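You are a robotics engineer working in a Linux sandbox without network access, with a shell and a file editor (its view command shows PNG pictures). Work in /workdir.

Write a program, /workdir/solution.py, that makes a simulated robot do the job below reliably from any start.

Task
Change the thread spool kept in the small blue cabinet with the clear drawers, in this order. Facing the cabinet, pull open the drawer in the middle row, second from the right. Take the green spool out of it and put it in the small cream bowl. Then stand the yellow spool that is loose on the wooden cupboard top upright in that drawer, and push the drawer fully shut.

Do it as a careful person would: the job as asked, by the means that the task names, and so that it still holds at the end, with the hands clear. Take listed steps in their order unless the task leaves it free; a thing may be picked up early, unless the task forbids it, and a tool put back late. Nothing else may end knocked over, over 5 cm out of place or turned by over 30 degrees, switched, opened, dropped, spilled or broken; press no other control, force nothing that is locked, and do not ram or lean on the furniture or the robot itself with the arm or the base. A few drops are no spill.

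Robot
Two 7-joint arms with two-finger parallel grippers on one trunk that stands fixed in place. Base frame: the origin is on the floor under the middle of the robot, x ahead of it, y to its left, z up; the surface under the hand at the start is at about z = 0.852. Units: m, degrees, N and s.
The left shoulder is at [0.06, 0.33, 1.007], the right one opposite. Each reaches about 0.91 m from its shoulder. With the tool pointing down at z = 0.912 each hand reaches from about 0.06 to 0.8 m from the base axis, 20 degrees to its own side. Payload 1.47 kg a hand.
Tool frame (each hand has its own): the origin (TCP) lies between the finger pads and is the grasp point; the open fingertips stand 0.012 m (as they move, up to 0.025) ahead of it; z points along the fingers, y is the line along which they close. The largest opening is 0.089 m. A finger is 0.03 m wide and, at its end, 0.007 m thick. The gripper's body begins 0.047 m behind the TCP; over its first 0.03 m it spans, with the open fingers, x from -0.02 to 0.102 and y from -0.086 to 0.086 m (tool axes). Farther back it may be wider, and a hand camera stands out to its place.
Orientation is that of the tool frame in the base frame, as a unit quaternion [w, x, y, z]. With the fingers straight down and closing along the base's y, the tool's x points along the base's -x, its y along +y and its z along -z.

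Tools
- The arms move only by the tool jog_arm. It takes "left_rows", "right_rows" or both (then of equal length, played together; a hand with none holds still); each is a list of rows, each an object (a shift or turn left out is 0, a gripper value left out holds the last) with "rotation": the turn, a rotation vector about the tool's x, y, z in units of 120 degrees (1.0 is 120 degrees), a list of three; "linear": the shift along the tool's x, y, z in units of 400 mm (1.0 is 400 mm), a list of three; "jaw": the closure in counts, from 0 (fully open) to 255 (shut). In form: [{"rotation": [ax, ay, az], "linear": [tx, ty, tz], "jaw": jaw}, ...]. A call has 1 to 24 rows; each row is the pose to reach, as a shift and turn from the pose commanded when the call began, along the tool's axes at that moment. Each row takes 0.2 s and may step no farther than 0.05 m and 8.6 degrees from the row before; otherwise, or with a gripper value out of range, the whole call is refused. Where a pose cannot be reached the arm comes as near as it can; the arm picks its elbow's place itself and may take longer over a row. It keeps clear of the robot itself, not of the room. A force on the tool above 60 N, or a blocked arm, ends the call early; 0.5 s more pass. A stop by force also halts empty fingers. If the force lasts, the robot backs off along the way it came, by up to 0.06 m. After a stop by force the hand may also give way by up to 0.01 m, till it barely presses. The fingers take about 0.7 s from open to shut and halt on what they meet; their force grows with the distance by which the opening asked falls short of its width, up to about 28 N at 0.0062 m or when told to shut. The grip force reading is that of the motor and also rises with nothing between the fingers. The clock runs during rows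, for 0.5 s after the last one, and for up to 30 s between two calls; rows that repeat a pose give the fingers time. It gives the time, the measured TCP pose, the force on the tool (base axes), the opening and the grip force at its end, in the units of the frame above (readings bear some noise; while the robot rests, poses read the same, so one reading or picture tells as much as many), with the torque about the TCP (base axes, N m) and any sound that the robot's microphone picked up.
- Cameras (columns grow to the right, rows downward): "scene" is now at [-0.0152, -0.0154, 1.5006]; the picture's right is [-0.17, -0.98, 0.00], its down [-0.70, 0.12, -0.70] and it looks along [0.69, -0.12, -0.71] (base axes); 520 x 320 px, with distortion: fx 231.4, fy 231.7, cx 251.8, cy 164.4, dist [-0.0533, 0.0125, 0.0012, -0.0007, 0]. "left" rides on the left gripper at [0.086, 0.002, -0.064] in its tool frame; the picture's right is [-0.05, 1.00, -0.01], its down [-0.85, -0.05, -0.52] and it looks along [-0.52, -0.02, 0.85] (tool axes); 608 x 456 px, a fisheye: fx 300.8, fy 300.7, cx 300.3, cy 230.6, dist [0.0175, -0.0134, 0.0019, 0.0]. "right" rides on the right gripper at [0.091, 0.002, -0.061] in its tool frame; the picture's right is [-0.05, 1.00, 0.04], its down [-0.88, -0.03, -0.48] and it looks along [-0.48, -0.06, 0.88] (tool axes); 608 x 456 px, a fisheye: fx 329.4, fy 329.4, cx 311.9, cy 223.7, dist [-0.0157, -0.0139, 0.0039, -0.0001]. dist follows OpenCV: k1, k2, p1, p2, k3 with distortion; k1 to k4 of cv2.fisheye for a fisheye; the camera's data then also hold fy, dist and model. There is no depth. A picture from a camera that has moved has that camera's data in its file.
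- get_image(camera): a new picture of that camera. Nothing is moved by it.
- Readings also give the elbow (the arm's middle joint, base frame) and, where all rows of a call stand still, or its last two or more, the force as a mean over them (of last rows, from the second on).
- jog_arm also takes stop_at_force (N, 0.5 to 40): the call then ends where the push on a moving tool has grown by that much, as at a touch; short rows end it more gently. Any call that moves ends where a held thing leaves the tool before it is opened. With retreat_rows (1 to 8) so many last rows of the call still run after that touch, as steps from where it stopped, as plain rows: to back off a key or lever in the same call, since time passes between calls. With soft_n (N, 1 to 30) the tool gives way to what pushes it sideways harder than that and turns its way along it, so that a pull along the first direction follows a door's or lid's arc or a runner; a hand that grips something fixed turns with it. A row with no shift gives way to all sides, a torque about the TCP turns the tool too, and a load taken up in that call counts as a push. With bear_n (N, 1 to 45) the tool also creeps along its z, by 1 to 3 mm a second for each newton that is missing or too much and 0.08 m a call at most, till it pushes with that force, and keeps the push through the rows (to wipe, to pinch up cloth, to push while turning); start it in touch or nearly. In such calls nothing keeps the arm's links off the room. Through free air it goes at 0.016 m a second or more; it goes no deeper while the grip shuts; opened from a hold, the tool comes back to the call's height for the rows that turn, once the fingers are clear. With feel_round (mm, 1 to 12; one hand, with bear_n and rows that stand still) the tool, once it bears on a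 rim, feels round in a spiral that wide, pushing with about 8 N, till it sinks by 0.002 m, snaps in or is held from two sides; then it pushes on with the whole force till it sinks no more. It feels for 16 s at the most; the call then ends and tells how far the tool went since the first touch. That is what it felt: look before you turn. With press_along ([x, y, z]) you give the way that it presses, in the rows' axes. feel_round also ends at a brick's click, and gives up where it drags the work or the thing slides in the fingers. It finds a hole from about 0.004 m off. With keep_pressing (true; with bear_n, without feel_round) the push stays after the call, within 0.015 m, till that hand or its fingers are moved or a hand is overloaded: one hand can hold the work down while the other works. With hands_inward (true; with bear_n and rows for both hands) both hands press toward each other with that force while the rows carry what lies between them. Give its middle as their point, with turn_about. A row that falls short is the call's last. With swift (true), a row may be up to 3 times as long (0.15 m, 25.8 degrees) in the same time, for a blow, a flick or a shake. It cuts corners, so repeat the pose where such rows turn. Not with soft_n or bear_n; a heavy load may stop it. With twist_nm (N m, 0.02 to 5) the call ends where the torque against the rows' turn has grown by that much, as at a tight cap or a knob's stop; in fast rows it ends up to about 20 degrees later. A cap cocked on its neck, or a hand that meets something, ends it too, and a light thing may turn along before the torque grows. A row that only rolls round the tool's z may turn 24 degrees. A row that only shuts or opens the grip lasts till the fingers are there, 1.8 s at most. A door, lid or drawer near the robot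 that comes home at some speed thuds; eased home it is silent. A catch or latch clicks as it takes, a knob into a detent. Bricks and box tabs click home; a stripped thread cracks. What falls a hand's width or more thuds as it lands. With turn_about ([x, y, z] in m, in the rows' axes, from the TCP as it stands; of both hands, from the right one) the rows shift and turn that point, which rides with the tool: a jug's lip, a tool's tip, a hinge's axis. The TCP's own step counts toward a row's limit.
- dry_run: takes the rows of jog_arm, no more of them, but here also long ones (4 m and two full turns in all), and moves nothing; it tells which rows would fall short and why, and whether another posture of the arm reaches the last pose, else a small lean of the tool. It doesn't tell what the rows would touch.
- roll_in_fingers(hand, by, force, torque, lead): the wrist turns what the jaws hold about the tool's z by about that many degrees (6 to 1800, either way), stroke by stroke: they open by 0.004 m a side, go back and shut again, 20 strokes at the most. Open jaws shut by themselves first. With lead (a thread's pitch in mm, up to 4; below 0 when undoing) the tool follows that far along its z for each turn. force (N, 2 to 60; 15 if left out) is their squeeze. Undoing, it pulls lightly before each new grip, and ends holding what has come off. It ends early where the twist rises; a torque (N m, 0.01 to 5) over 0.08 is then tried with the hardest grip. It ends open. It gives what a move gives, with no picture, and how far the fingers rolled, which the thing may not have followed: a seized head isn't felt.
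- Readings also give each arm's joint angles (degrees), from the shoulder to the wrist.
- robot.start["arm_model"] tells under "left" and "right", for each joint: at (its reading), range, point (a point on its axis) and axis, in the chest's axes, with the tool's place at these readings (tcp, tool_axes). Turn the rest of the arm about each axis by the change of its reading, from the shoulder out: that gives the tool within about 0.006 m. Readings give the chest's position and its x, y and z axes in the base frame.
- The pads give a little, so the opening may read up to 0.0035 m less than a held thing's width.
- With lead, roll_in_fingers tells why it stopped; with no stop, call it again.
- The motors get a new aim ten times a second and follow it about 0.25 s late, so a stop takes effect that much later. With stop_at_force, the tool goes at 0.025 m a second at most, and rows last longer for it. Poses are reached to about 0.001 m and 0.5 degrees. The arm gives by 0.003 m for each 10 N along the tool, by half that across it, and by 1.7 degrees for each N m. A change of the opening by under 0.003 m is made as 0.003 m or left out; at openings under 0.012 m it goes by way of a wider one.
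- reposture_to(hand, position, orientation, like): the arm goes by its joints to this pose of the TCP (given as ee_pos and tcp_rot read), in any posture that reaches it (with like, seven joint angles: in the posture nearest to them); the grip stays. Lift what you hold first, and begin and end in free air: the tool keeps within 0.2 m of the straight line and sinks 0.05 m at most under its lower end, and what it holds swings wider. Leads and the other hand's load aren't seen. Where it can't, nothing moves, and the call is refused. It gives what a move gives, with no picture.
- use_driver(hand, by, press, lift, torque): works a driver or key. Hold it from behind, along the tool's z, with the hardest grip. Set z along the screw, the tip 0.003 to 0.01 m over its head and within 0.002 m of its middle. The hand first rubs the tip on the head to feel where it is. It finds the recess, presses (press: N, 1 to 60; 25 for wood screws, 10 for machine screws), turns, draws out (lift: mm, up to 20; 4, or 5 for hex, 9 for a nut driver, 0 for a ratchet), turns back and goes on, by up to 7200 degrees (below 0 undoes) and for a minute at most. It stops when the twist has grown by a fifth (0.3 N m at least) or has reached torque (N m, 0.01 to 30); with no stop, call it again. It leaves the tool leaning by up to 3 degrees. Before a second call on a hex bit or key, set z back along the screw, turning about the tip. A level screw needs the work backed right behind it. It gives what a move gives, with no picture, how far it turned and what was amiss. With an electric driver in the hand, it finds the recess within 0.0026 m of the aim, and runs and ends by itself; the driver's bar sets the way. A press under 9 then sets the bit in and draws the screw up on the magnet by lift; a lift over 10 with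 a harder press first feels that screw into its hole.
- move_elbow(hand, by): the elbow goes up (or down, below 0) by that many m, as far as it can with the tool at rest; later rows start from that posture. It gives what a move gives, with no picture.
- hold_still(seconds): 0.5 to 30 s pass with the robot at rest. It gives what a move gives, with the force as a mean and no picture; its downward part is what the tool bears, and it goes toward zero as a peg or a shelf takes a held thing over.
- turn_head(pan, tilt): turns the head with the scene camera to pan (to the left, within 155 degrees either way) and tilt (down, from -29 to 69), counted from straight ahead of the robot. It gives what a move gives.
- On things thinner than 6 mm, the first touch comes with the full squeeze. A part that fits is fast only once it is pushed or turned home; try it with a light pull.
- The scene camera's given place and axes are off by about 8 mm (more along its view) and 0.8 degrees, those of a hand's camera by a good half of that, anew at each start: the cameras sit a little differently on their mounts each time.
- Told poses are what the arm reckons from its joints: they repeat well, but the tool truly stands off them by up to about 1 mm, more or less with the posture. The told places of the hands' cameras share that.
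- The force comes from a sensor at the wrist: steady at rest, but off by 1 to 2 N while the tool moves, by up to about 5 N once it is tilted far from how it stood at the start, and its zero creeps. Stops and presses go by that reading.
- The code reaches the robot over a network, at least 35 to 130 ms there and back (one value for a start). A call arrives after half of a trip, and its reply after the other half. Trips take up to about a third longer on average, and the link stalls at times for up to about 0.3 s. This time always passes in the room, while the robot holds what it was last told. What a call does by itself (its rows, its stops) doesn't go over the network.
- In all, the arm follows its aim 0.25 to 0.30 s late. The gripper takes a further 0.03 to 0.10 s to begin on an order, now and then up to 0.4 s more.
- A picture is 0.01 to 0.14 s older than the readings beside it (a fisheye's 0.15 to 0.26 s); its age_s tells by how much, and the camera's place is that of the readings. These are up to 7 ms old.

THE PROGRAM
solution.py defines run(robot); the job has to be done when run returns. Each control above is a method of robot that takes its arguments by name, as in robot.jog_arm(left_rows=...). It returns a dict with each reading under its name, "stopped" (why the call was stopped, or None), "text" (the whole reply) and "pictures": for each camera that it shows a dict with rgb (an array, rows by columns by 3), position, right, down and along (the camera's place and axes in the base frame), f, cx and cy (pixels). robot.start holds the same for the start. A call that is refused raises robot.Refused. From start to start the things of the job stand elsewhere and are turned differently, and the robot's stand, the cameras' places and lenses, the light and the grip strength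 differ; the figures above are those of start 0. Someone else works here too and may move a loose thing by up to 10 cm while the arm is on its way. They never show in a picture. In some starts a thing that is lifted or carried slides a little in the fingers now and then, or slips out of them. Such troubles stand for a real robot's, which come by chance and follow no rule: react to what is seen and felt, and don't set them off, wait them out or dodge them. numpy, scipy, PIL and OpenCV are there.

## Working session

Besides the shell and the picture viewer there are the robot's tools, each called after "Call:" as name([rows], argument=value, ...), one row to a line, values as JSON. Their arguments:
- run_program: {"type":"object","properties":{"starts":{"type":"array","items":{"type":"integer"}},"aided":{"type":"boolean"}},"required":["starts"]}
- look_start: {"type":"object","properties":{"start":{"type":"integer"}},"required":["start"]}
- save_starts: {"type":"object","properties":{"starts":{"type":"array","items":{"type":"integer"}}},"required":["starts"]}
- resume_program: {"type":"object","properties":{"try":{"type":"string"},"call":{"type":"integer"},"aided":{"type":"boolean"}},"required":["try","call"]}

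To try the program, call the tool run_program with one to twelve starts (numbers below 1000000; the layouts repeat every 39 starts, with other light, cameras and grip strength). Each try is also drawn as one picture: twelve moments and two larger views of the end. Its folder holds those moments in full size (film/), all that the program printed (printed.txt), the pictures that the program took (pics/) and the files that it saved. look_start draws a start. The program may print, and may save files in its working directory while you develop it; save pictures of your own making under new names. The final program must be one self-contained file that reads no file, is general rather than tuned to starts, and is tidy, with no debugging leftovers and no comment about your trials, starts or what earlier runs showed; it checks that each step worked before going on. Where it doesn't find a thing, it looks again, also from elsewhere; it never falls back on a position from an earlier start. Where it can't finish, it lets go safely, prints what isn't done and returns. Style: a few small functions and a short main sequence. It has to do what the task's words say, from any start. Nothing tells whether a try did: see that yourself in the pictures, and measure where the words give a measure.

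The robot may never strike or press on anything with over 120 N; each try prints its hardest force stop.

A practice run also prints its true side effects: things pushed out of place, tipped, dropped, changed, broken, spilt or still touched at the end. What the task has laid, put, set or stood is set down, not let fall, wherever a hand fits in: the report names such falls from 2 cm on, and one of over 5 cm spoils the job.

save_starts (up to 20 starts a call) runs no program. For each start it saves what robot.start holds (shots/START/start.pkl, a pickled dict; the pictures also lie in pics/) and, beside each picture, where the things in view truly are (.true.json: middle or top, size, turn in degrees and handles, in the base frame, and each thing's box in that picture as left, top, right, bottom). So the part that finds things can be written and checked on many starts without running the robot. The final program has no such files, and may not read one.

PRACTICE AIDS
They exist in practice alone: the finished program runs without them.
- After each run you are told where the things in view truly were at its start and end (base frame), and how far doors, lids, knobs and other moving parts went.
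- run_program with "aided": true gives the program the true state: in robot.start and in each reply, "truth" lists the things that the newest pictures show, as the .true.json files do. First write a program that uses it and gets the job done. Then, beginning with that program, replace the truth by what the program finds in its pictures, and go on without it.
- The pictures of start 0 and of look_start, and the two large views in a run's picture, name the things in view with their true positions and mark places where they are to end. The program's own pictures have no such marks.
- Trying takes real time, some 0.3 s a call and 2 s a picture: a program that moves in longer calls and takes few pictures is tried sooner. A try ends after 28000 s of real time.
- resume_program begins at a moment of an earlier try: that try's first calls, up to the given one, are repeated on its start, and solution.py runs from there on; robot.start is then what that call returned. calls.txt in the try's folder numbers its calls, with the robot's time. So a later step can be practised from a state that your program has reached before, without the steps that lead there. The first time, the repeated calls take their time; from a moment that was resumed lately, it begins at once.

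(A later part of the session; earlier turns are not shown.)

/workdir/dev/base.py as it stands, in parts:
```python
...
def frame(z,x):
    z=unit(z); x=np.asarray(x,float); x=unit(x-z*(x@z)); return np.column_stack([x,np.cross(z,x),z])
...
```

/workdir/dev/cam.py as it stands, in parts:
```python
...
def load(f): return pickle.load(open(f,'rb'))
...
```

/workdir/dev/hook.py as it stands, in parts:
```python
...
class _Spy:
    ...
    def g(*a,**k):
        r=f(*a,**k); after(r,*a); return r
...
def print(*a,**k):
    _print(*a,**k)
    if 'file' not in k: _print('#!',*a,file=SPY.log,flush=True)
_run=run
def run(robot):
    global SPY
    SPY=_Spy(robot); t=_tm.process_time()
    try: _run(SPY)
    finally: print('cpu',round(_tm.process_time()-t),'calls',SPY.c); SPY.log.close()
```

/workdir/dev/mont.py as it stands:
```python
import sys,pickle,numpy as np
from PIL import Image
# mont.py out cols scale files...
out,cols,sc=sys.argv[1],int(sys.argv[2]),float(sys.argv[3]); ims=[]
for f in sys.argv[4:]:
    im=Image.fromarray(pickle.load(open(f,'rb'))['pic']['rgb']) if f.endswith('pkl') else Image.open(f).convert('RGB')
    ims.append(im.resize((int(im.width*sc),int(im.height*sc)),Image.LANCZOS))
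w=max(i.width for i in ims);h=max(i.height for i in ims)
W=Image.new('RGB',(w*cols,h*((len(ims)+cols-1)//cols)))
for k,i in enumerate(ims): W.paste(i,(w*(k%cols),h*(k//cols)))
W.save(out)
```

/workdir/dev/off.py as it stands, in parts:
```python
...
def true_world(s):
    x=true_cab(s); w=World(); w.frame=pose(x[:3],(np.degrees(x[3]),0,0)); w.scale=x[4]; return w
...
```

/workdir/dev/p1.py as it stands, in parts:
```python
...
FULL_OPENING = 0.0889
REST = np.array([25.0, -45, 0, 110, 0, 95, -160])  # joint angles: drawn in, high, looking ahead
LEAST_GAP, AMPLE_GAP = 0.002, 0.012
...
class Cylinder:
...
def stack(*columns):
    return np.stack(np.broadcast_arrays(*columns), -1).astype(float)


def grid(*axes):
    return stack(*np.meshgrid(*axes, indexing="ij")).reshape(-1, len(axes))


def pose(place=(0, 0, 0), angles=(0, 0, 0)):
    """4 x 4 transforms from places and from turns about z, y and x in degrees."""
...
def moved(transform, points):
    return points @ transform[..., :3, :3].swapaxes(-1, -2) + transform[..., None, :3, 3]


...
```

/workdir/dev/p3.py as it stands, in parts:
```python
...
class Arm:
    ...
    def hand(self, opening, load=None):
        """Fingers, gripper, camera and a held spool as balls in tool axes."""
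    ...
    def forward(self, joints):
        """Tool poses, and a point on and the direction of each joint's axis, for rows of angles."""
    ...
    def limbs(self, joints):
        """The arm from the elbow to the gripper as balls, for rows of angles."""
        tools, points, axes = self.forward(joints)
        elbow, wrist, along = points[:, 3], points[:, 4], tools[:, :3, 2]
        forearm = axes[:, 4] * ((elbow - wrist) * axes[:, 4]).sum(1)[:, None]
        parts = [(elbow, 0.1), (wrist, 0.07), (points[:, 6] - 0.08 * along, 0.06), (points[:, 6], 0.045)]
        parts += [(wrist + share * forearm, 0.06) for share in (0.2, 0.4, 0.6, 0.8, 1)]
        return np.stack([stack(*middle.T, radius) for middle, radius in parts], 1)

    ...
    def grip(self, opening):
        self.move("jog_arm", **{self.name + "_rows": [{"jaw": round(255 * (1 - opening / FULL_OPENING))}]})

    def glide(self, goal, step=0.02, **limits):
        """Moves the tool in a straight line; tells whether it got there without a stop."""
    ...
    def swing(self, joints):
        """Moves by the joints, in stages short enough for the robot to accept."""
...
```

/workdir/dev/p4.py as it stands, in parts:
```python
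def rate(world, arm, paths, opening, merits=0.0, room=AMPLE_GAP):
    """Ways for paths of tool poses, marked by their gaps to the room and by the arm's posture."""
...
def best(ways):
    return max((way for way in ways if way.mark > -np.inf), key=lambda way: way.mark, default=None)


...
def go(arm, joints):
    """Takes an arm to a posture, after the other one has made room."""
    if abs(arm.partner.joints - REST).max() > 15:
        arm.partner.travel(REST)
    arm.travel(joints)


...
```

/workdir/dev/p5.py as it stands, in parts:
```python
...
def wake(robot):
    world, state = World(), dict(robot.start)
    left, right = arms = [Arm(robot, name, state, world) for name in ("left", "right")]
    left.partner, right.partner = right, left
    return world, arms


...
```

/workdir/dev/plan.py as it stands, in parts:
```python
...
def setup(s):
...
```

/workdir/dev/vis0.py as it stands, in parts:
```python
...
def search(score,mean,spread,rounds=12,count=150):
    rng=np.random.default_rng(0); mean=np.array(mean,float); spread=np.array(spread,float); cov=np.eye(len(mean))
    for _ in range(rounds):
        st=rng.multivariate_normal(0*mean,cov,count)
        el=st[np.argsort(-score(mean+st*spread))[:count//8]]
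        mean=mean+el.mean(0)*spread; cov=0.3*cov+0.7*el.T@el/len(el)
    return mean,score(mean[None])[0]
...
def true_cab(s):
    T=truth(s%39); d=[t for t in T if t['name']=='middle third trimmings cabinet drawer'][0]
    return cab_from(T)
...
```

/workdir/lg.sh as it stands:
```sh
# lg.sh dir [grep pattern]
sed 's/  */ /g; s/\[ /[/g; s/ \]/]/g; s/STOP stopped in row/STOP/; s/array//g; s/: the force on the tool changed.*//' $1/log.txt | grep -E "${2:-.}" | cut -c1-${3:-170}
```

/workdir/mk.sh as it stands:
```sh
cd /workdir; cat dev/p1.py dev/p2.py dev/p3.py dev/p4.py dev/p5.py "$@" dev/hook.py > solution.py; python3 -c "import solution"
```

Call:
run_program(starts=[1,2,16,33,35], aided=true)

```text
start 1: the program crashed; ended at 2 s after 1 calls; force stops 0; side effects: none; picture: runs/009_start1/film.png
truly, at the start (base frame, m): middle third trimmings cabinet drawer middle [0.615, 0.112, 0.847], slid to 0.0 (shut 0.0, open 0.117); small bowl middle [0.472, 0.297, 0.78], turned 153.0 degrees; thread spool middle [0.362, 0.044, 0.78], turned 10.0 degrees; button middle [0.599, 0.023, 0.898], turned -115.0 degrees; top right trimmings cabinet drawer middle [0.617, 0.016, 0.91], slid to 0.0 (shut 0.0, open 0.117); dial middle [0.456, -0.1, 0.804], turned to 0.0 degrees (shut 0.0, open 355.0); button middle [0.576, 0.1, 0.898], turned 112.0 degrees; button middle [0.595, 0.005, 0.835], turned -68.0 degrees; button middle [0.583, 0.038, 0.835], turned -76.0 degrees; middle right trimmings cabinet drawer middle [0.617, 0.016, 0.847], slid to 0.0 (shut 0.0, open 0.117); drying timer middle [0.456, -0.1, 0.775], turned -89.0 degrees; top third trimmings cabinet drawer middle [0.615, 0.112, 0.91], slid to 0.0 (shut 0.0, open 0.117); button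 middle [0.564, 0.313, 0.898], turned -89.0 degrees; button middle [0.58, 0.011, 0.771], turned -15.0 degrees; bottom right trimmings cabinet drawer middle [0.617, 0.016, 0.783], slid to 0.0 (shut 0.0, open 0.117); button middle [0.597, 0.217, 0.898], turned 35.0 degrees
truly, at the end (base frame, m): middle third trimmings cabinet drawer middle [0.615, 0.112, 0.847], slid to 0.0 (shut 0.0, open 0.117); small bowl middle [0.472, 0.297, 0.78], turned 153.0 degrees; thread spool middle [0.362, 0.044, 0.78], turned 10.0 degrees; button middle [0.599, 0.023, 0.898], turned -115.0 degrees; top right trimmings cabinet drawer middle [0.617, 0.016, 0.91], slid to 0.0 (shut 0.0, open 0.117); dial middle [0.456, -0.1, 0.804], turned to 0.0 degrees (shut 0.0, open 355.0); button middle [0.576, 0.1, 0.898], turned 112.0 degrees; button middle [0.595, 0.005, 0.835], turned -68.0 degrees; button middle [0.583, 0.038, 0.835], turned -76.0 degrees; middle right trimmings cabinet drawer middle [0.617, 0.016, 0.847], slid to 0.0 (shut 0.0, open 0.117); drying timer middle [0.456, -0.1, 0.775], turned -89.0 degrees; top third trimmings cabinet drawer middle [0.615, 0.112, 0.91], slid to 0.0 (shut 0.0, open 0.117); button middle [0.58, 0.011, 0.771], turned -15.0 degrees; bottom right trimmings cabinet drawer middle [0.617, 0.016, 0.783], slid to 0.0 (shut 0.0, open 0.117); top second trimmings cabinet drawer middle [0.612, 0.208, 0.91], slid to 0.0 (shut 0.0, open 0.117); bottom third trimmings cabinet drawer middle [0.615, 0.112, 0.783], slid to 0.0 (shut 0.0, open 0.117)
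truly, parts that move: middle third trimmings cabinet drawer slides from 0 (shut) to 117 (open) mm: 0 at the start, 0 to 0 on the way, 0 at the end; top right trimmings cabinet drawer slides from 0 (shut) to 117 (open) mm: 0 at the start, 0 to 0 on the way, 0 at the end; dial turns from 0 (shut) to 355 (open) degrees: 0 at the start, 0 to 0 on the way, 0 at the end; middle right trimmings cabinet drawer slides from 0 (shut) to 117 (open) mm: 0 at the start, 0 to 0 on the way, 0 at the end; top third trimmings cabinet drawer slides from 0 (shut) to 117 (open) mm: 0 at the start, 0 to 0 on the way, 0 at the end; bottom right trimmings cabinet drawer slides from 0 (shut) to 117 (open) mm: 0 at the start, 0 to 0 on the way, 0 at the end; top second trimmings cabinet drawer slides from 0 (shut) to 117 (open) mm: 0 at the start, 0 to 0 on the way, 0 at the end; bottom third trimmings cabinet drawer slides from 0 (shut) to 117 (open) mm: 0 at the start, 0 to 0 on the way, 0 at the end
cpu 0 calls 1
Traceback (most recent call last):
  File "solution.py", line 1005, in run
    try: _run(SPY)
         ~~~~^^^^^
  File "solution.py", line 945, in run
    survey(robot, world, arms)
    ~~~~~~^^^^^^^^^^^^^^^^^^^^
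  File "solution.py", line 774, in survey
    arm.swing(REST)
    ~~~~~~~~~^^^^^^
  File "solution.py", line 611, in swing
    raise Setback(self.state["stopped"])
<run_path>.Setback: stopped (left hand): the arm was blocked; the commanded pose is now the measured one

start 2: the program ran to its end; ended at 184 s after 120 calls; force stops 0; side effects: none; picture: runs/009_start2/film.png
truly, at the start (base frame, m): middle third trimmings cabinet drawer middle [0.619, 0.072, 0.95], slid to 0.0263 (shut 0.0, open 0.134); small bowl middle [0.448, 0.04, 0.876], turned -10.0 degrees; thread spool middle [0.51, 0.158, 0.875], turned 2.0 degrees; middle third trimmings cabinet drawer inside top [0.621, 0.072, 0.935], turned -97.0 degrees; button middle [0.62, 0.305, 1.009], turned 83.0 degrees; button middle [0.621, 0.196, 1.009], turned -17.0 degrees; button middle [0.617, 0.152, 1.009], turned -118.0 degrees; button middle [0.661, 0.287, 1.009], turned -57.0 degrees; top left trimmings cabinet drawer middle [0.67, 0.286, 1.022], slid to 0.0 (shut 0.0, open 0.134); button middle [0.596, -0.034, 1.009], turned -79.0 degrees; dial middle [0.433, -0.142, 0.901], turned to 0.0 degrees (shut 0.0, open 355.0); button middle [0.588, -0.002, 1.009], turned -99.0 degrees; top second trimmings cabinet drawer middle [0.658, 0.178, 1.022], slid to 0.0 (shut 0.0, open 0.134); button middle [0.619, 0.103, 1.009], turned 56.0 degrees; button middle [0.67, 0.21, 1.009], turned 10.0 degrees; top right trimmings cabinet drawer middle [0.633, -0.04, 1.022], slid to 0.0 (shut 0.0, open 0.134)
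truly, at the end (base frame, m): middle third trimmings cabinet drawer middle [0.512, 0.084, 0.95], slid to 0.1338 (shut 0.0, open 0.134); thread spool middle [0.447, 0.031, 0.883], turned 126.0 degrees; small bowl middle [0.449, 0.04, 0.876], turned -10.0 degrees; thread spool middle [0.484, 0.086, 0.959], turned 66.0 degrees; middle third trimmings cabinet drawer inside top [0.514, 0.084, 0.935], turned -97.0 degrees; button middle [0.619, 0.103, 1.009], turned 56.0 degrees; button middle [0.623, 0.067, 1.009], turned 0.0 degrees; button middle [0.617, 0.152, 1.009], turned -118.0 degrees; button middle [0.596, -0.034, 1.009], turned -79.0 degrees; top third trimmings cabinet drawer middle [0.645, 0.069, 1.022], slid to 0.0 (shut 0.0, open 0.134); button middle [0.642, 0.039, 1.009], turned -27.0 degrees; button middle [0.621, 0.196, 1.009], turned -17.0 degrees; top right trimmings cabinet drawer middle [0.633, -0.04, 1.022], slid to 0.0 (shut 0.0, open 0.134); top second trimmings cabinet drawer middle [0.658, 0.178, 1.022], slid to 0.0 (shut 0.0, open 0.134); button middle [0.575, -0.05, 0.937], turned -78.0 degrees; crayon middle [0.645, 0.148, 0.939], turned 5.0 degrees
truly, parts that move: middle third trimmings cabinet drawer slides from 0 (shut) to 134 (open) mm: 26.3 at the start, 26 to 133.9 on the way, 133.8 at the end; top left trimmings cabinet drawer slides from 0 (shut) to 134 (open) mm: 0 at the start, 0 to 0 on the way, 0 at the end; dial turns from 0 (shut) to 355 (open) degrees: 0 at the start, 0 to 0 on the way, 0 at the end; top second trimmings cabinet drawer slides from 0 (shut) to 134 (open) mm: 0 at the start, 0 to 0 on the way, 0 at the end; top right trimmings cabinet drawer slides from 0 (shut) to 134 (open) mm: 0 at the start, 0 to 0 on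 the way, 0 at the end; middle right trimmings cabinet drawer slides from 0 (shut) to 134 (open) mm: 0 at the start, 0 to 0 on the way, 0 at the end; top third trimmings cabinet drawer slides from 0 (shut) to 134 (open) mm: 0 at the start, 0 to 0 on the way, 0 at the end; bottom third trimmings cabinet drawer slides from 0 (shut) to 134 (open) mm: 0 at the start, 0 to 0 on the way, 0 at the end
Trying again: the green spool did not come to rest
Trying again: no arm has room to get there
Trying again: no arm has room to get there
Trying again: no arm has room to get there
FAILED
cpu 12 calls 120

start 16: the program ran to its end; ended at 519 s after 303 calls; force stops 0; side effects: none; picture: runs/009_start16/film.png
truly, at the start (base frame, m): middle third trimmings cabinet drawer middle [0.641, 0.172, 0.938], slid to 0.0258 (shut 0.0, open 0.132); thread spool middle [0.655, 0.175, 0.944], turned -104.0 degrees; small bowl middle [0.54, -0.117, 0.863], turned -31.0 degrees; thread spool middle [0.768, -0.367, 0.86], turned 162.0 degrees; middle third trimmings cabinet drawer inside top [0.642, 0.172, 0.923], turned -85.0 degrees; button middle [0.614, 0.182, 0.996], turned 95.0 degrees; button middle [0.624, 0.075, 0.996], turned -85.0 degrees; button middle [0.605, 0.29, 0.996], turned -85.0 degrees; button middle [0.635, 0.258, 0.996], turned -34.0 degrees; top third trimmings cabinet drawer middle [0.666, 0.174, 1.009], slid to 0.0 (shut 0.0, open 0.132); top second trimmings cabinet drawer middle [0.657, 0.282, 1.009], slid to 0.0 (shut 0.0, open 0.132); top right trimmings cabinet drawer middle [0.676, 0.067, 1.009], slid to 0.0 (shut 0.0, open 0.132); button middle [0.672, 0.083, 0.996], turned -61.0 degrees; button middle [0.596, 0.397,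 0.996], turned -85.0 degrees; button middle [0.626, 0.051, 0.925], turned -76.0 degrees; water bottle cap middle [0.676, -0.365, 1.052], turned -85.0 degrees
truly, at the end (base frame, m): middle third trimmings cabinet drawer middle [0.535, 0.163, 0.938], slid to 0.1318 (shut 0.0, open 0.132); thread spool middle [0.535, -0.118, 0.867], turned -130.0 degrees; small bowl middle [0.54, -0.117, 0.863], turned -31.0 degrees; thread spool middle [0.768, -0.367, 0.86], turned 162.0 degrees; middle third trimmings cabinet drawer inside top [0.537, 0.163, 0.923], turned -85.0 degrees; water bottle cap middle [0.676, -0.365, 1.052], turned -85.0 degrees; water bottle middle [0.676, -0.365, 0.948], turned -85.0 degrees; spotlight switch rocker middle [0.842, -0.499, 1.254], turned to 7.0 degrees (shut -7.0, open 7.0); dial middle [0.531, -0.409, 0.89], turned to 0.0 degrees (shut 0.0, open 355.0); drying timer middle [0.531, -0.409, 0.858], turned -85.0 degrees; button middle [0.614, 0.182, 0.996], turned 95.0 degrees; button middle [0.596, 0.397, 0.996], turned -85.0 degrees; top second trimmings cabinet drawer middle [0.657, 0.282, 1.009], slid to 0.0 (shut 0.0, open 0.132); button middle [0.624, 0.075, 0.996], turned -85.0 degrees; top third trimmings cabinet drawer middle [0.666, 0.174, 1.009], slid to 0.0 (shut 0.0, open 0.132)
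truly, parts that move: middle third trimmings cabinet drawer slides from 0 (shut) to 132 (open) mm: 25.8 at the start, 25.1 to 131.9 on the way, 131.8 at the end; top third trimmings cabinet drawer slides from 0 (shut) to 132 (open) mm: 0 at the start, 0 to 0 on the way, 0 at the end; top second trimmings cabinet drawer slides from 0 (shut) to 132 (open) mm: 0 at the start, 0 to 0 on the way, 0 at the end; top right trimmings cabinet drawer slides from 0 (shut) to 132 (open) mm: 0 at the start, 0 to 0 on the way, 0 at the end; dial turns from 0 (shut) to 355 (open) degrees: 0 at the start, 0 to 0 on the way, 0 at the end; middle right trimmings cabinet drawer slides from 0 (shut) to 132 (open) mm: 0 at the start, 0 to 0 on the way, 0 at the end; bottom right trimmings cabinet drawer slides from 0 (shut) to 132 (open) mm: 0 at the start, 0 to 0 on the way, 0 at the end; middle second trimmings cabinet drawer slides from 0 (shut) to 132 (open) mm: 0 at the start, 0 to 0 on the way, 0 at the end
Trying again: no hand has room to take the yellow spool
Trying again: no hand has room to take the yellow spool
Trying again: no hand has room to take the yellow spool
Trying again: no hand has room to take the yellow spool
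Trying again: no hand has room to take the yellow spool
Trying again: no hand has room to take the yellow spool
FAILED
cpu 29 calls 303

start 33: the program ran to its end; ended at 461 s after 272 calls; force stops 0; side effects: thread spool tipped; picture: runs/009_start33/film.png
truly, at the start (base frame, m): middle third trimmings cabinet drawer middle [0.712, 0.229, 0.834], slid to 0.0 (shut 0.0, open 0.118); small bowl middle [0.557, 0.25, 0.768], turned 162.0 degrees; thread spool middle [0.595, -0.117, 0.767], turned 132.0 degrees; button middle [0.671, 0.295, 0.886], turned -6.0 degrees; dial middle [0.548, -0.018, 0.791], turned to 0.0 degrees (shut 0.0, open 355.0); button middle [0.664, 0.433, 0.886], turned -90.0 degrees; button middle [0.699, 0.304, 0.886], turned 80.0 degrees; button middle [0.694, 0.228, 0.886], turned -161.0 degrees; top second trimmings cabinet drawer middle [0.711, 0.325, 0.898], slid to 0.0 (shut 0.0, open 0.118); drying timer middle [0.548, -0.018, 0.762], turned -90.0 degrees; top third trimmings cabinet drawer middle [0.712, 0.229, 0.898], slid to 0.0 (shut 0.0, open 0.118); water bottle cap middle [0.683, -0.252, 0.915], turned -90.0 degrees; button middle [0.683, 0.153, 0.886], turned -56.0 degrees; button middle [0.702, 0.421, 0.886], turned -50.0 degrees; top left trimmings cabinet drawer middle [0.71, 0.422, 0.898], slid to 0.0 (shut 0.0, open 0.118); top right trimmings cabinet drawer middle [0.712, 0.132, 0.898], slid to 0.0 (shut 0.0, open 0.118)
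truly, at the end (base frame, m): middle third trimmings cabinet drawer middle [0.594, 0.228, 0.834], slid to 0.1177 (shut 0.0, open 0.118); thread spool middle [0.558, 0.248, 0.774], turned 143.0 degrees; small bowl middle [0.557, 0.25, 0.768], turned 162.0 degrees; thread spool middle [0.459, 0.081, 0.759], turned 76.0 degrees; middle third trimmings cabinet drawer inside top [0.596, 0.228, 0.82], turned -90.0 degrees; dial middle [0.548, -0.018, 0.791], turned to 0.0 degrees (shut 0.0, open 355.0); drying timer middle [0.548, -0.018, 0.762], turned -90.0 degrees; button middle [0.683, 0.153, 0.886], turned -56.0 degrees; top right trimmings cabinet drawer middle [0.712, 0.132, 0.898], slid to 0.0 (shut 0.0, open 0.118); button middle [0.699, 0.153, 0.822], turned -46.0 degrees; button middle [0.725, 0.134, 0.886], turned -77.0 degrees; button middle [0.694, 0.228, 0.886], turned -161.0 degrees; middle right trimmings cabinet drawer middle [0.712, 0.132, 0.834], slid to 0.0 (shut 0.0, open 0.118); top third trimmings cabinet drawer middle [0.712, 0.229, 0.898], slid to 0.0 (shut 0.0, open 0.118); bottom right trimmings cabinet drawer middle [0.712, 0.132, 0.771], slid to 0.0 (shut 0.0, open 0.118); bottom third trimmings cabinet drawer middle [0.712, 0.229, 0.771], slid to 0.0 (shut 0.0, open 0.118)
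truly, parts that move: middle third trimmings cabinet drawer slides from 0 (shut) to 118 (open) mm: 0 at the start, 0 to 117.9 on the way, 117.7 at the end; dial turns from 0 (shut) to 355 (open) degrees: 0 at the start, 0 to 0 on the way, 0 at the end; top second trimmings cabinet drawer slides from 0 (shut) to 118 (open) mm: 0 at the start, 0 to 0 on the way, 0 at the end; top third trimmings cabinet drawer slides from 0 (shut) to 118 (open) mm: 0 at the start, 0 to 0 on the way, 0 at the end; top left trimmings cabinet drawer slides from 0 (shut) to 118 (open) mm: 0 at the start, 0 to 0 on the way, 0 at the end; top right trimmings cabinet drawer slides from 0 (shut) to 118 (open) mm: 0 at the start, 0 to 0 on the way, 0 at the end; middle right trimmings cabinet drawer slides from 0 (shut) to 118 (open) mm: 0 at the start, 0 to 0 on the way, 0 at the end; spotlight switch rocker turns from -7 (shut) to 7 (open) degrees: 7 at the start, 7 to 7 on the way, 7 at the end
Trying again: the yellow spool did not come along
Trying again: the yellow spool did not come along
FAILED
cpu 28 calls 272

start 35: the program ran to its end; ended at 219 s after 139 calls; force stops 0; side effects: none; picture: runs/009_start35/film.png
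truly, at the start (base frame, m): middle third trimmings cabinet drawer middle [0.695, 0.118, 0.931], slid to 0.0 (shut 0.0, open 0.13); thread spool middle [0.721, 0.088, 0.939], turned -93.0 degrees; small bowl middle [0.621, -0.188, 0.857], turned -97.0 degrees; thread spool middle [0.378, -0.413, 0.857], turned -105.0 degrees; button middle [0.667, 0.101, 0.987], turned -85.0 degrees; dial middle [0.468, -0.338, 0.883], turned to 0.0 degrees (shut 0.0, open 355.0); button middle [0.657, 0.241, 0.987], turned -96.0 degrees; button middle [0.657, 0.001, 0.987], turned -88.0 degrees; top third trimmings cabinet drawer middle [0.695, 0.118, 1.001], slid to 0.0 (shut 0.0, open 0.13); button middle [0.698, 0.138, 0.987], turned -46.0 degrees; drying timer middle [0.468, -0.338, 0.852], turned -96.0 degrees; water bottle cap middle [0.608, -0.405, 1.043], turned -96.0 degrees; top right trimmings cabinet drawer middle [0.685, 0.012, 1.001], slid to 0.0 (shut 0.0, open 0.13); button middle [0.697, 0.224, 0.987], turned -56.0 degrees; top second trimmings cabinet drawer middle [0.705, 0.223, 1.001], slid to 0.0 (shut 0.0, open 0.13); button middle [0.705, 0.026, 0.987], turned 169.0 degrees
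truly, at the end (base frame, m): middle third trimmings cabinet drawer middle [0.566, 0.13, 0.931], slid to 0.1293 (shut 0.0, open 0.13); thread spool middle [0.619, -0.184, 0.864], turned -137.0 degrees; small bowl middle [0.621, -0.188, 0.857], turned -97.0 degrees; thread spool middle [0.542, 0.13, 0.939], turned -118.0 degrees; middle third trimmings cabinet drawer inside top [0.568, 0.13, 0.916], turned -96.0 degrees; button middle [0.667, 0.101, 0.987], turned -85.0 degrees; top third trimmings cabinet drawer middle [0.695, 0.118, 1.001], slid to 0.0 (shut 0.0, open 0.13); button middle [0.657, 0.241, 0.987], turned -96.0 degrees; button middle [0.698, 0.138, 0.987], turned -46.0 degrees; top right trimmings cabinet drawer middle [0.685, 0.012, 1.001], slid to 0.0 (shut 0.0, open 0.13); top second trimmings cabinet drawer middle [0.705, 0.223, 1.001], slid to 0.0 (shut 0.0, open 0.13); button middle [0.705, 0.026, 0.987], turned 169.0 degrees; button middle [0.75, 0.127, 0.987], turned -62.0 degrees; middle right trimmings cabinet drawer middle [0.685, 0.012, 0.931], slid to 0.0 (shut 0.0, open 0.13); thread spool middle [0.667, 0.127, 0.869], turned -96.0 degrees; button middle [0.677, 0.007, 0.918], turned -59.0 degrees
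truly, parts that move: middle third trimmings cabinet drawer slides from 0 (shut) to 130 (open) mm: 0 at the start, 0 to 129.6 on the way, 129.3 at the end; dial turns from 0 (shut) to 355 (open) degrees: 0 at the start, 0 to 0 on the way, 0 at the end; top third trimmings cabinet drawer slides from 0 (shut) to 130 (open) mm: 0 at the start, 0 to 0 on the way, 0 at the end; top right trimmings cabinet drawer slides from 0 (shut) to 130 (open) mm: 0 at the start, 0 to 0 on the way, 0 at the end; top second trimmings cabinet drawer slides from 0 (shut) to 130 (open) mm: 0 at the start, 0 to 0 on the way, 0 at the end; middle right trimmings cabinet drawer slides from 0 (shut) to 130 (open) mm: 0 at the start, 0 to 0 on the way, 0 at the end; spotlight switch rocker turns from -7 (shut) to 7 (open) degrees: 7 at the start, 7 to 7 on the way, 7 at the end; bottom right trimmings cabinet drawer slides from 0 (shut) to 130 (open) mm: 0 at the start, 0 to 0 on the way, 0 at the end
Trying again: no arm has room to get there
Trying again: no arm has room to get there
Trying again: no arm has room to get there
FAILED
cpu 14 calls 139
```

```bash
cd /workdir; sh lg.sh runs/009_start1; python3 - <<'E'
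import pickle,numpy as np
for s in range(39):
    d=pickle.load(open(f'/workdir/shots/{s}/start.pkl','rb'))
    for h in('left','right'):
        q=np.int32(d[h+'_joint angles'])
        if abs(q[2])>35 or abs(q[4])>35 or s==1: print(s,h,q,d[h+'_ee_pos'])
E
echo; sh lg.sh runs/009_start2 . 150| grep -B7 -A1 "come to rest"; echo; sh lg.sh runs/009_start33 . 150| grep -E -B5 "come along|^# way"| grep -E "^#|load|j255" | tail -42
```

```text
1 2.0 rep l [345. 232.5 1199.8] [178 11] F [0.2 0.1 0.] op 88.9 dq 7 STOP stopped (left hand): the arm was blocked; the commanded pose is now th 
#! cpu 0 calls 1
1 left [  29  -29  -12  120   -6   87 -161] [0.3823, 0.261, 1.1042]
1 right [  29    0    4  107    0   71 -145] [0.459, -0.0605, 1.017]
5 right [  66  -19  -37  119  -11   76 -146] [0.4297, -0.173, 1.0431]
14 left [  91  -34  -47  101  -25  102 -136] [0.4099, 0.2152, 1.1614]
15 left [  75  -17  -48  112  -13   79 -149] [0.4601, 0.1888, 1.0596]
15 right [  66  -19  -36  119  -11   76 -146] [0.4295, -0.1711, 1.0423]
17 left [-58 -28  41 128  19  74 154] [0.4283, 0.3826, 1.0147]
22 left [-72 -19  47 114  14  79 150] [0.4597, 0.4453, 1.0592]
29 right [-63 -23  42 115  15  82 154] [0.4503, -0.4043, 1.0723]
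33 left [  60  -36  -40  122  -23   86 -152] [0.4081, 0.3049, 1.0714]

63 92.1 rep l [112.3 84.1 200.4] [88 19] F [-0.8 0.3 -0.4] op 28.8 dq 3 load [0.9 3.9 1.3] tilt 1 
64 96.1 jog l 10 [112.5 84.3 115.4] [88 20] F [-0.9 0.4 -0.2] op 28.8 q[43 15 4 96 -16 80 -46] load [0.8 3.8 1.3] tilt 1 
66 SNAP 14 left
# see bowl 1 q 172 [112. 48.5 24.3 61.6 48.7] True err [-0.3 -2.4 -1.7 1.1 -3.3] 0
67 99.8 jog l 6 [112.7 74.1 82.] [88 20] F [-1.2 3.1 -2.3] op 28.8 q[42 15 4 102 -17 74 -45] load [0.7 4.9 0.7] tilt 3 STOP 3 (left hand)
69 102.0 jog l [111.9 81.7 116.1] [89 20] F [-0.5 0.3 -0.4] op 28.8 q[42 15 4 97 -16 80 -45] load [0.3 7.4 0.5] tilt 8 
70 104.0 jog l [111.8 84.2 200.1] [88 20] F [-0.9 0.4 -0.3] op 28.8 q[42 15 5 84 -16 93 -49] load [1. 7. 1.5] tilt 8 
#! Trying again: the green spool did not come to rest
71 106.4 rep l [192.5 53.9 215.6] [2 29] F [-0.9 0.7 -0.8] op 28.8 dq 0 load [6.6 0.2 0.6] tilt 3 

# way ('left', ([15, 10]), 'gap 12.0 mark -7.7')
# see green 1 q [82 50] [185.2 144.9 20. 12.3 40.1] True err [-0.8 0.3 -0.3 -1.2 -2.9] 0
128 201.6 jog l j255 [187.3 146.5 45.6] [15 10] F [-0.5 -0.2 0.4] op 26.3 q[34 13 0 134 -16 26 -115] load [0.8 0.4 0.7] tilt 0 
129 203.3 jog l [188.6 146.3 105.6] [15 10] F [-0.2 0.3 -0.2] op 26.3 q[33 5 1 133 -13 36 -119] load [0.5 0.6 0.7] tilt 0 
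130 205.6 jog l [187.9 146.1 200.7] [15 10] F [-0.2 -0.1 0.1] op 26.3 q[33 -3 2 126 -9 51 -123] load [1.2 0.8 0.6] tilt 0 
# way ('left', ([24, 10]), 'gap 12.0 mark -4.2')
# see yellow 1 q [73 47] [48.3 343.7 19.3 12. 38.6] True err [-0.6 -0.2 -1.1 -1.5 -4.4] 0
# drawer 25.0 [26.4]
# way ('left', ([0, 35]), 'gap 12.0 mark -4.7')
# see yellow 1 q [74 48] [49.4 343.8 19.4 11.4 38.8] True err [0.5 -0.2 -1. -2.1 -4.2] 0
# way ('left', ([-15, 0]), 'gap 12.0 mark -7.5')
179 290.7 jog l j255 [49.5 343.7 37.5] [-15 0] F [0.2 -0.1 -0.1] op 26.3 q[39 59 0 57 0 63 -153] load [-0.5 0.1 0.7] tilt 0 
180 292.5 jog l [49.2 343.6 97.1] [-15 0] F [-0. -0.1 -1.2] op 26.3 q[39 55 1 53 0 71 -154] load [-0.4 0.1 1.1] tilt 0 
181 294.3 jog l [49.4 343.7 166.3] [-15 0] F [-0.3 0. -0.8] op 0.0 q[39 55 1 42 -1 82 -154] load [-88.2 37.8 -131.1] tilt 104 STOP 7 (left hand): the 
#! Trying again: the yellow spool did not come along
# see yellow 1 q [38 71] [-38.5 382.6 11.7 11.7 37.] False err [-0.7 0.8 -0.6 -1.8 -6.] 90
# see yellow 1 q [35 85] [-36.7 381.6 12.5 12.5 39.2] False err [1.1 -0.2 0.1 -1. -3.8] 90
# way ('right', ([-21, 10]), 'gap 6.5 mark -12.8')
# see yellow 1 q [55 87] [-36. 380.6 12.7 12.7 40.9] False err [1.7 -1.1 0.3 -0.8 -2.1] 90
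199 321.1 jog r j255 [-41. 383.3 33.7] [-21 10] F [0.3 -0.1 -0.3] op 26.6 q[17 42 0 90 -9 40 -135] load [-1.1 0.2 -0.] tilt 90 
200 322.7 jog r [-40.9 383. 93.2] [-21 10] F [0.4 -0. -0.5] op 26.6 q[16 36 0 89 -8 46 -136] load [-1.1 0.5 0.5] tilt 90 
201 325.2 jog r [-40.6 383.3 199.7] [-21 10] F [0.2 -0.4 -0.6] op 26.6 q[17 30 0 81 -7 60 -138] load [-1.5 0.2 1.] tilt 90 
# way ('right', ([-15, 10]), 'gap 6.8 mark -7.8')
# see yellow 1 q [44 79] [187. 149.8 12.4 12.4 38.4] False err [1.9 -0.9 0.1 -1.1 -4.6] 90
# way ('right', ([-17, 0]), 'gap 7.1 mark -12.1')
# see yellow 1 q [51 85] [188.1 149.5 12.5 12.5 40.9] False err [3. -1.2 0.1 -1. -2.1] 90
221 362.0 jog r j255 [186.8 149.5 31.5] [-17 0] F [0.2 -0.4 0.] op 16.3 q[43 32 2 104 -2 42 -116] load [0.2 -0.3 -0.2] tilt 90 
222 363.8 jog r [187.2 149.7 93.] [-17 0] F [-0. -0.4 -0.4] op 16.3 q[42 26 3 103 -2 50 -116] load [-0.2 -0.5 0.3] tilt 90 
223 366.2 jog r [186.9 150.7 199.5] [-17 0] F [0.2 -0. -0.4] op 16.3 q[43 19 2 95 0 65 -117] load [0.1 -0.3 -0.2] tilt 90 
# way ('right', ([-15, 0]), 'gap 6.1 mark -7.9')
# see yellow 1 q [43 79] [186.8 142.2 12.4 12.4 39.9] False err [1.8 -0.5 0. -1.1 -3.1] 90
# way ('right', ([164, -50]), 'gap 4.6 mark -11.5')
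244 406.0 jog r j255 [196. 139.3 31.5] [164 -50] F [-0.4 -0.9 -1.2] op 24.8 q[64 34 -3 112 -73 49 135] load [-1.8 0.4 0.1] tilt 90 
245 407.3 jog r [196.5 138.8 79.6] [164 -50] F [-0.3 -0.5 -1.2] op 0.0 q[63 27 -2 113 -69 51 129] load [-0.4 1. -47.9] tilt 90 STOP 5 (right hand): th
#! Trying again: the yellow spool did not come along
# see yellow 1 q [51 81] [188.9 142.3 12.2 12.2 40.] False err [1.9 -0.3 -0.1 -1.3 -3.] 90
# way ('right', ([166, -50]), 'gap 4.5 mark -11.6')
# see yellow 1 q [42 79] [186.5 142.6 12.6 12.6 38.6] False err [-0.5 -0.1 0.3 -0.9 -4.4] 90
260 437.3 jog r j255 [198.5 139.9 30.8] [166 -50] F [-0.3 -0.9 -1.2] op 25.2 q[63 33 -2 113 -74 48 135] load [-1.9 0.4 0.2] tilt 90 
261 439.1 jog r [199.2 139.6 91.] [166 -50] F [-0.3 -0.7 -1.5] op 25.2 q[62 25 -1 115 -70 51 128] load [-1.6 0.5 1.] tilt 90 
262 441.7 jog r [198.8 139.9 200.] [165 -50] F [-0.4 -1. -1.6] op 25.2 q[61 13 0 114 -62 57 114] load [-2.2 0.4 1.] tilt 90 
# way ('right', ([165, -50]), 'gap 4.2 mark -8.3')
```

```bash
cd /workdir && cat > /tmp/t6.py <<'E'
exec(open('/workdir/dev/off.py').read())
for d in sorted(glob.glob('runs/00[789]*')):
    s=int(d.split('start')[1]); w=true_world(s); R={}
    for f in glob.glob(d+'/snap*pkl'):
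        for t in pickle.load(open(f,'rb'))['st']['truth']:
            if 'centre' in t and not re.search('drawer|button|crayon|spool|bowl|dial|timer|cap',t['name']): R[t['name']]=((inv(w.frame)@[*t['centre'],1])[:3]/w.scale,t.get('size'),'pivot' in t and (inv(w.frame)@[*t['pivot'],1])[:3]/w.scale)
    print(s,round(w.scale,3),R)
E
python3 /tmp/t6.py | sed 's/array//g'; sed -n 245p runs/009_start33/calls.txt | cut -c1-400; cat runs/009_start1/calls.txt | cut -c1-400; python3 dev/mont.py /tmp/m.png 3 1 shots/1/pics/000_scene.png runs/009_start1/film/$(ls runs/009_start1/film | tail -1) shots/1/pics/000_right.png; ls runs/009_start1/film
```

```text
32 1.004 {'water bottle': (([-0.043,  0.539,  0.109]), [0.07, 0.07, 0.217], False)}
8 0.978 {'water bottle': (([-0.041,  0.539,  0.1  ]), [0.063, 0.063, 0.195], False)}
0 1.002 {'water bottle': (([-0.04 ,  0.539,  0.107]), [0.069, 0.069, 0.213], False), 'spotlight switch rocker': (([-0.194,  0.689,  0.416]), None, ([-0.195,  0.688,  0.416]))}
14 0.973 {'water bottle': (([-0.042,  0.538,  0.1  ]), [0.062, 0.062, 0.193], False), 'spotlight switch rocker': (([-0.197,  0.686,  0.416]), None, ([-0.199,  0.687,  0.416]))}
1 0.888 {}
16 1.0 {'water bottle': (([-0.041,  0.538,  0.109]), [0.07, 0.07, 0.218], False), 'spotlight switch rocker': (([-0.195,  0.686,  0.415]), None, ([-0.196,  0.686,  0.416])), 'pen pot': (([-0.072,  0.94 ,  0.01 ]), [0.085, 0.085, 0.104], False)}
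2 1.014 {'water bottle': (([-0.041,  0.538,  0.103]), [0.067, 0.067, 0.208], False)}
33 0.894 {'water bottle': (([-0.042,  0.538,  0.097]), [0.056, 0.056, 0.173], False), 'spotlight switch rocker': (([-0.196,  0.686,  0.416]), None, ([-0.197,  0.686,  0.416]))}
35 0.983 {'water bottle': (([-0.043,  0.538,  0.109]), [0.069, 0.069, 0.214], False), 'ruler': (([ 0.253,  0.918, -0.04 ]), [0.324, 0.035, 0.003], False), 'spotlight switch rocker': (([-0.196,  0.686,  0.415]), None, ([-0.198,  0.685,  0.416]))}
245 407.3 s jog_arm
1 2.0 s reposture_to
00_0s.png
01_0s.png
02_0s.png
03_0s.png
04_0s.png
05_0s.png
06_2s.png
07_2s.png
08_2s.png
09_2s.png
10_2s.png
11_2s.png
```

View /workdir/runs/009_start1/film.png

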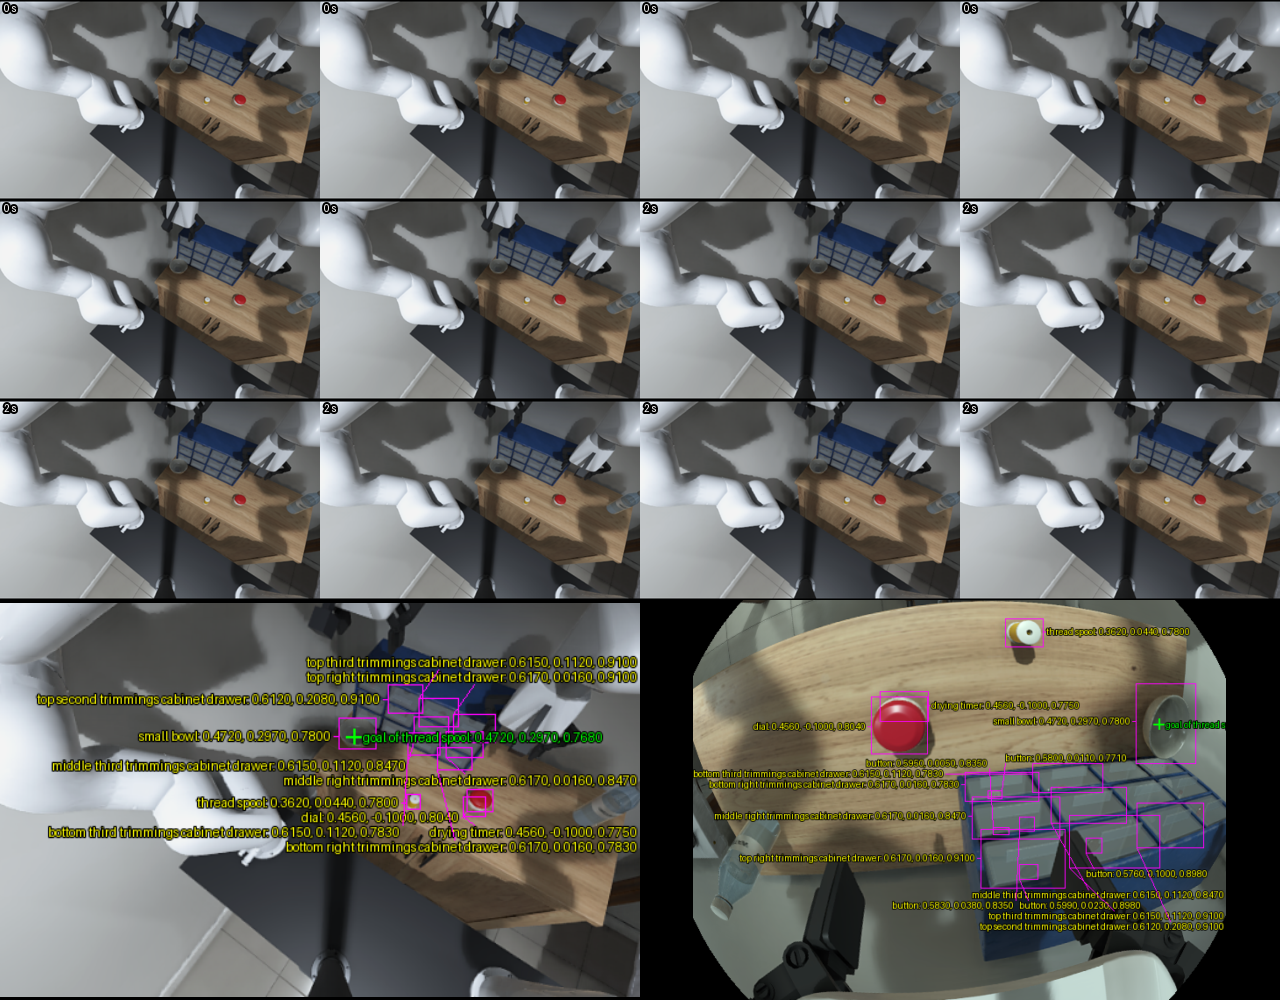

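```bash
cd /workdir && cat > /tmp/t7.py <<'E'
exec(open('/workdir/dev/plan.py').read())
for s in range(39):
    w,arms,now=setup(s); k=w.scale; a=arms[0]; q0=np.array(a.robot.start['left_joint angles'])
    Q=np.array([q0]+[[j,j2,0,110,0,95,-160] for j,j2 in((25,-45),(10,-45),(0,-45),(-10,-45),(0,-30))])
    L=a.limbs(Q); g=(L[...,1]-L[...,3]).min(1)+0.49*k
    if g.min()<.09: print(s,'turn %d'%(180-np.degrees(true_cab(s)[3])),np.int32(g*1000),np.int32(q0))
    if s==1:
        for q in ([27,-36,-5,114,-3,91,-160],[27,-38,-5,114,-3,91,-160]):
            q=np.array([q]); T,P,A=a.forward(q); print('  blocked',(w.frame@T)[0,:3,3],'elbow to wall',P[0,3,1]+.49*k,moved(w.frame,P[0]).tolist() if q[0,1]==-36 and 0 else '')
print(a.model['point'],a.model['at'],a.model['axis'][0],arms[1].model['axis'][0])
E
python3 /tmp/t7.py;  python3 dev/mont.py /tmp/m.png 2 1.3 runs/009_start1/film/00_0s.png runs/009_start1/film/11_2s.png
```

```text
1 turn -1 [ 45  29  71 101 116 102] [  29  -29  -12  120   -6   87 -161]
  blocked [0.355 0.23  1.193] elbow to wall 0.139260205808046 
  blocked [0.349 0.233 1.204] elbow to wall 0.13487962327324982 
2 turn 6 [ 43 149 193 221 191 208] [  65  -42  -34  119  -23   97 -144]
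3 turn 4 [ 78  60 103 133 116 128] [  51  -19  -13  111   -4   87 -141]
5 turn -4 [ 98  64 106 135 164 140] [  31  -23  -11  122   -4   81 -158]
7 turn -1 [40  4 46 75 95 78] [  39  -20   -6   99   -2  100 -147]
8 turn -44 [219  54  75  94 117 143] [-40 -29  14 107   7 101 153]
9 turn -6 [ 51 121 161 190 220 198] [  59  -42  -21  117  -14  103 -139]
10 turn -6 [ 37 111 151 180 210 188] [  70  -42  -26  113  -18  104 -134]
11 turn -5 [ 67  32  73 103 132 109] [  26  -26   -9  123   -4   83 -161]
12 turn 4 [111  70 113 142 121 137] [  20  -18   -7  127   -2   70 -165]
13 turn 5 [ 77 107 150 180 157 174] [  67  -26  -27  114  -11   89 -136]
14 turn 6 [ 24 109 153 183 153 170] [  91  -34  -47  101  -25  102 -136]
18 turn 2 [ 39 123 166 196 190 193] [  63  -39  -34  118  -21   95 -145]
20 turn 5 [ 68 177 221 250 226 244] [  69  -43  -33  111  -23  106 -143]
23 turn 5 [ 51  47  90 120  97 114] [  47  -20  -22  116   -7   83 -152]
25 turn -2 [ 77  88 130 159 182 162] [  48  -30  -14  116   -7   93 -144]
30 turn -3 [ 40 105 146 176 203 180] [  69  -38  -27  117  -16   96 -135]
31 turn 0 [ 65 161 203 233 241 233] [  70  -43  -33  104  -23  111 -143]
32 turn -1 [ 76 115 157 187 202 188] [  51  -36  -16  108  -10  106 -145]
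33 turn 0 [ 88 158 201 230 241 231] [  60  -36  -40  122  -23   86 -152]
34 turn 0 [ 73  54  96 126 130 125] [  30  -26  -11  122   -5   83 -160]
36 turn 1 [ 52  76 118 148 149 147] [  60  -28  -22  115  -10   91 -139]
37 turn -3 [ 22  75 117 146 176 151] [  71  -35  -29  116  -16   95 -134]
38 turn -5 [ 47 155 195 225 254 231] [  73  -47  -31  102  -25  117 -141]
[[ 0.06   0.33   0.   ]
 [ 0.06   0.33   0.   ]
 [-0.002  0.537  0.198]
 [ 0.033  0.515  0.231]
 [ 0.267  0.374  0.452]
 [ 0.267  0.374  0.452]
 [ 0.327  0.327  0.355]] [  73.35  -47.41  -31.5   102.65  -25.78  117.59 -141.87] [ 0.  0. -1.] [0. 0. 1.]
```

View /tmp/m.png

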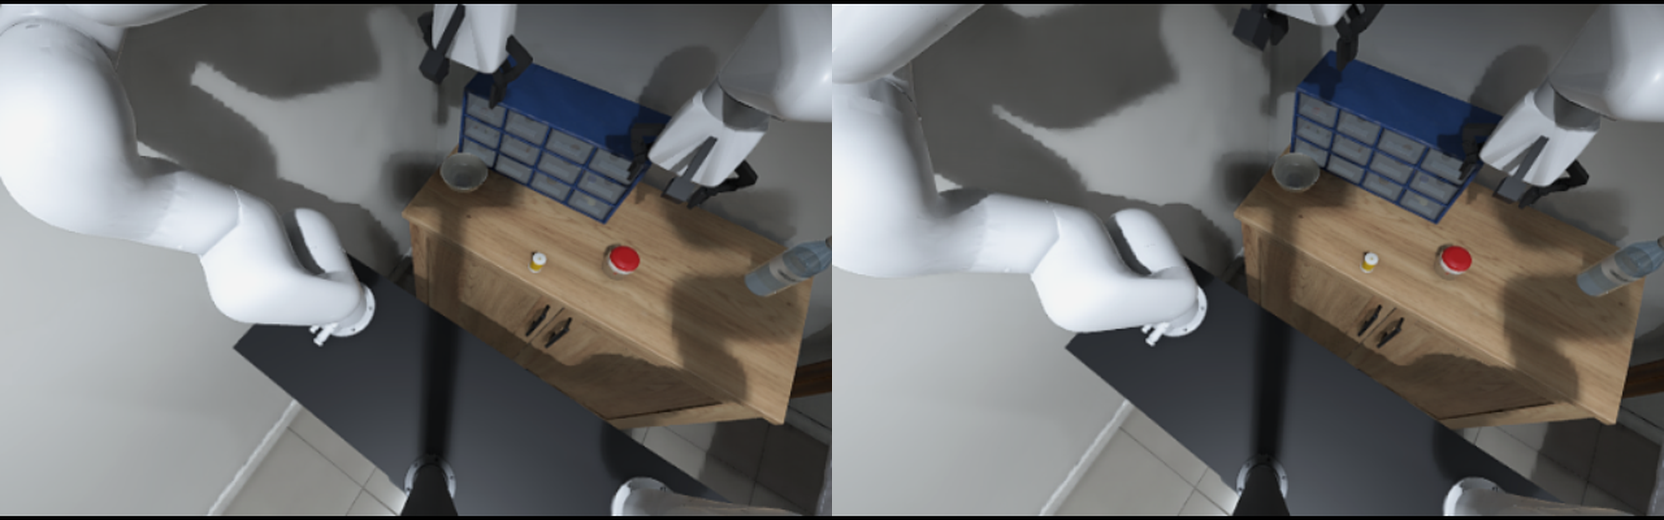

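```bash
cd /workdir && python3 - <<'E'
s=open('dev/p1.py').read()
s=s.replace("np.array([25.0, -45, 0,","np.array([0.0, -45, 0,")
open('dev/p1.py','w').write(s)
s=open('dev/p3.py').read()
a=s.index("        parts = [(elbow, 0.1)"); b=s.index("        return np.stack([stack(*middle.T")
s=s[:a]+'''        parts = [(elbow + side * axes[:, 3], 0.065) for side in (-0.06, 0.06)]
        parts += [(wrist + share * forearm, 0.06) for share in (0, 0.6, 0.8, 1)]
        parts += [(wrist + share * forearm - out * axes[:, 5], 0.05) for share, out in ((0, 0.085), (0.2, 0.07), (0.4, 0.04))]
        parts += [(points[:, 6] + ahead * along, 0.05) for ahead in (-0.14, -0.07, 0)]
'''+s[b:]
open('dev/p3.py','w').write(s)
exec(open('/workdir/dev/off.py').read())
x=true_cab(1)
open('dev/e5.py','w').write(f'''

def run(robot):
    world,arms=wake(robot); world.frame=pose({x[:3].tolist()},({np.degrees(x[3])},0,0)); world.scale=k={x[4]}
    for a in arms: a.swing(REST)
    for p,t in ((0,-5),(70,10),(-70,10),(0,40)):
        robot.turn_head(pan=p,tilt=t); robot.get_image(camera='scene')
    world.others=[Cylinder(pose((-.04,.48,0)),.05,.22)]
    for a,p,ang,d in ((arms[0],(0.1,-.36,.2),grid([50,60,70,80,90],[45,55,65],[180]),(0,-.12,0)),(arms[1],(-.13,.3,.15),grid([0],[45,55],[180]),(-.1,0,0))):
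        way=best(rate(world,a,pose(p,ang)[:,None],0.002)); a.grip(0.002); go(a,way.joints)
        a.glide(pose(d)@a.tool,0.004,stop_at_force=4)
        B=a.hand(a.opening); P=moved(a.tool,B[:,:3])-B[:,3:]; print('wall',(P.min(0)/k*1000))
        a.glide(way.poses[0])
''')
E
sh mk.sh dev/e5.py
```

```text
(no output)
```

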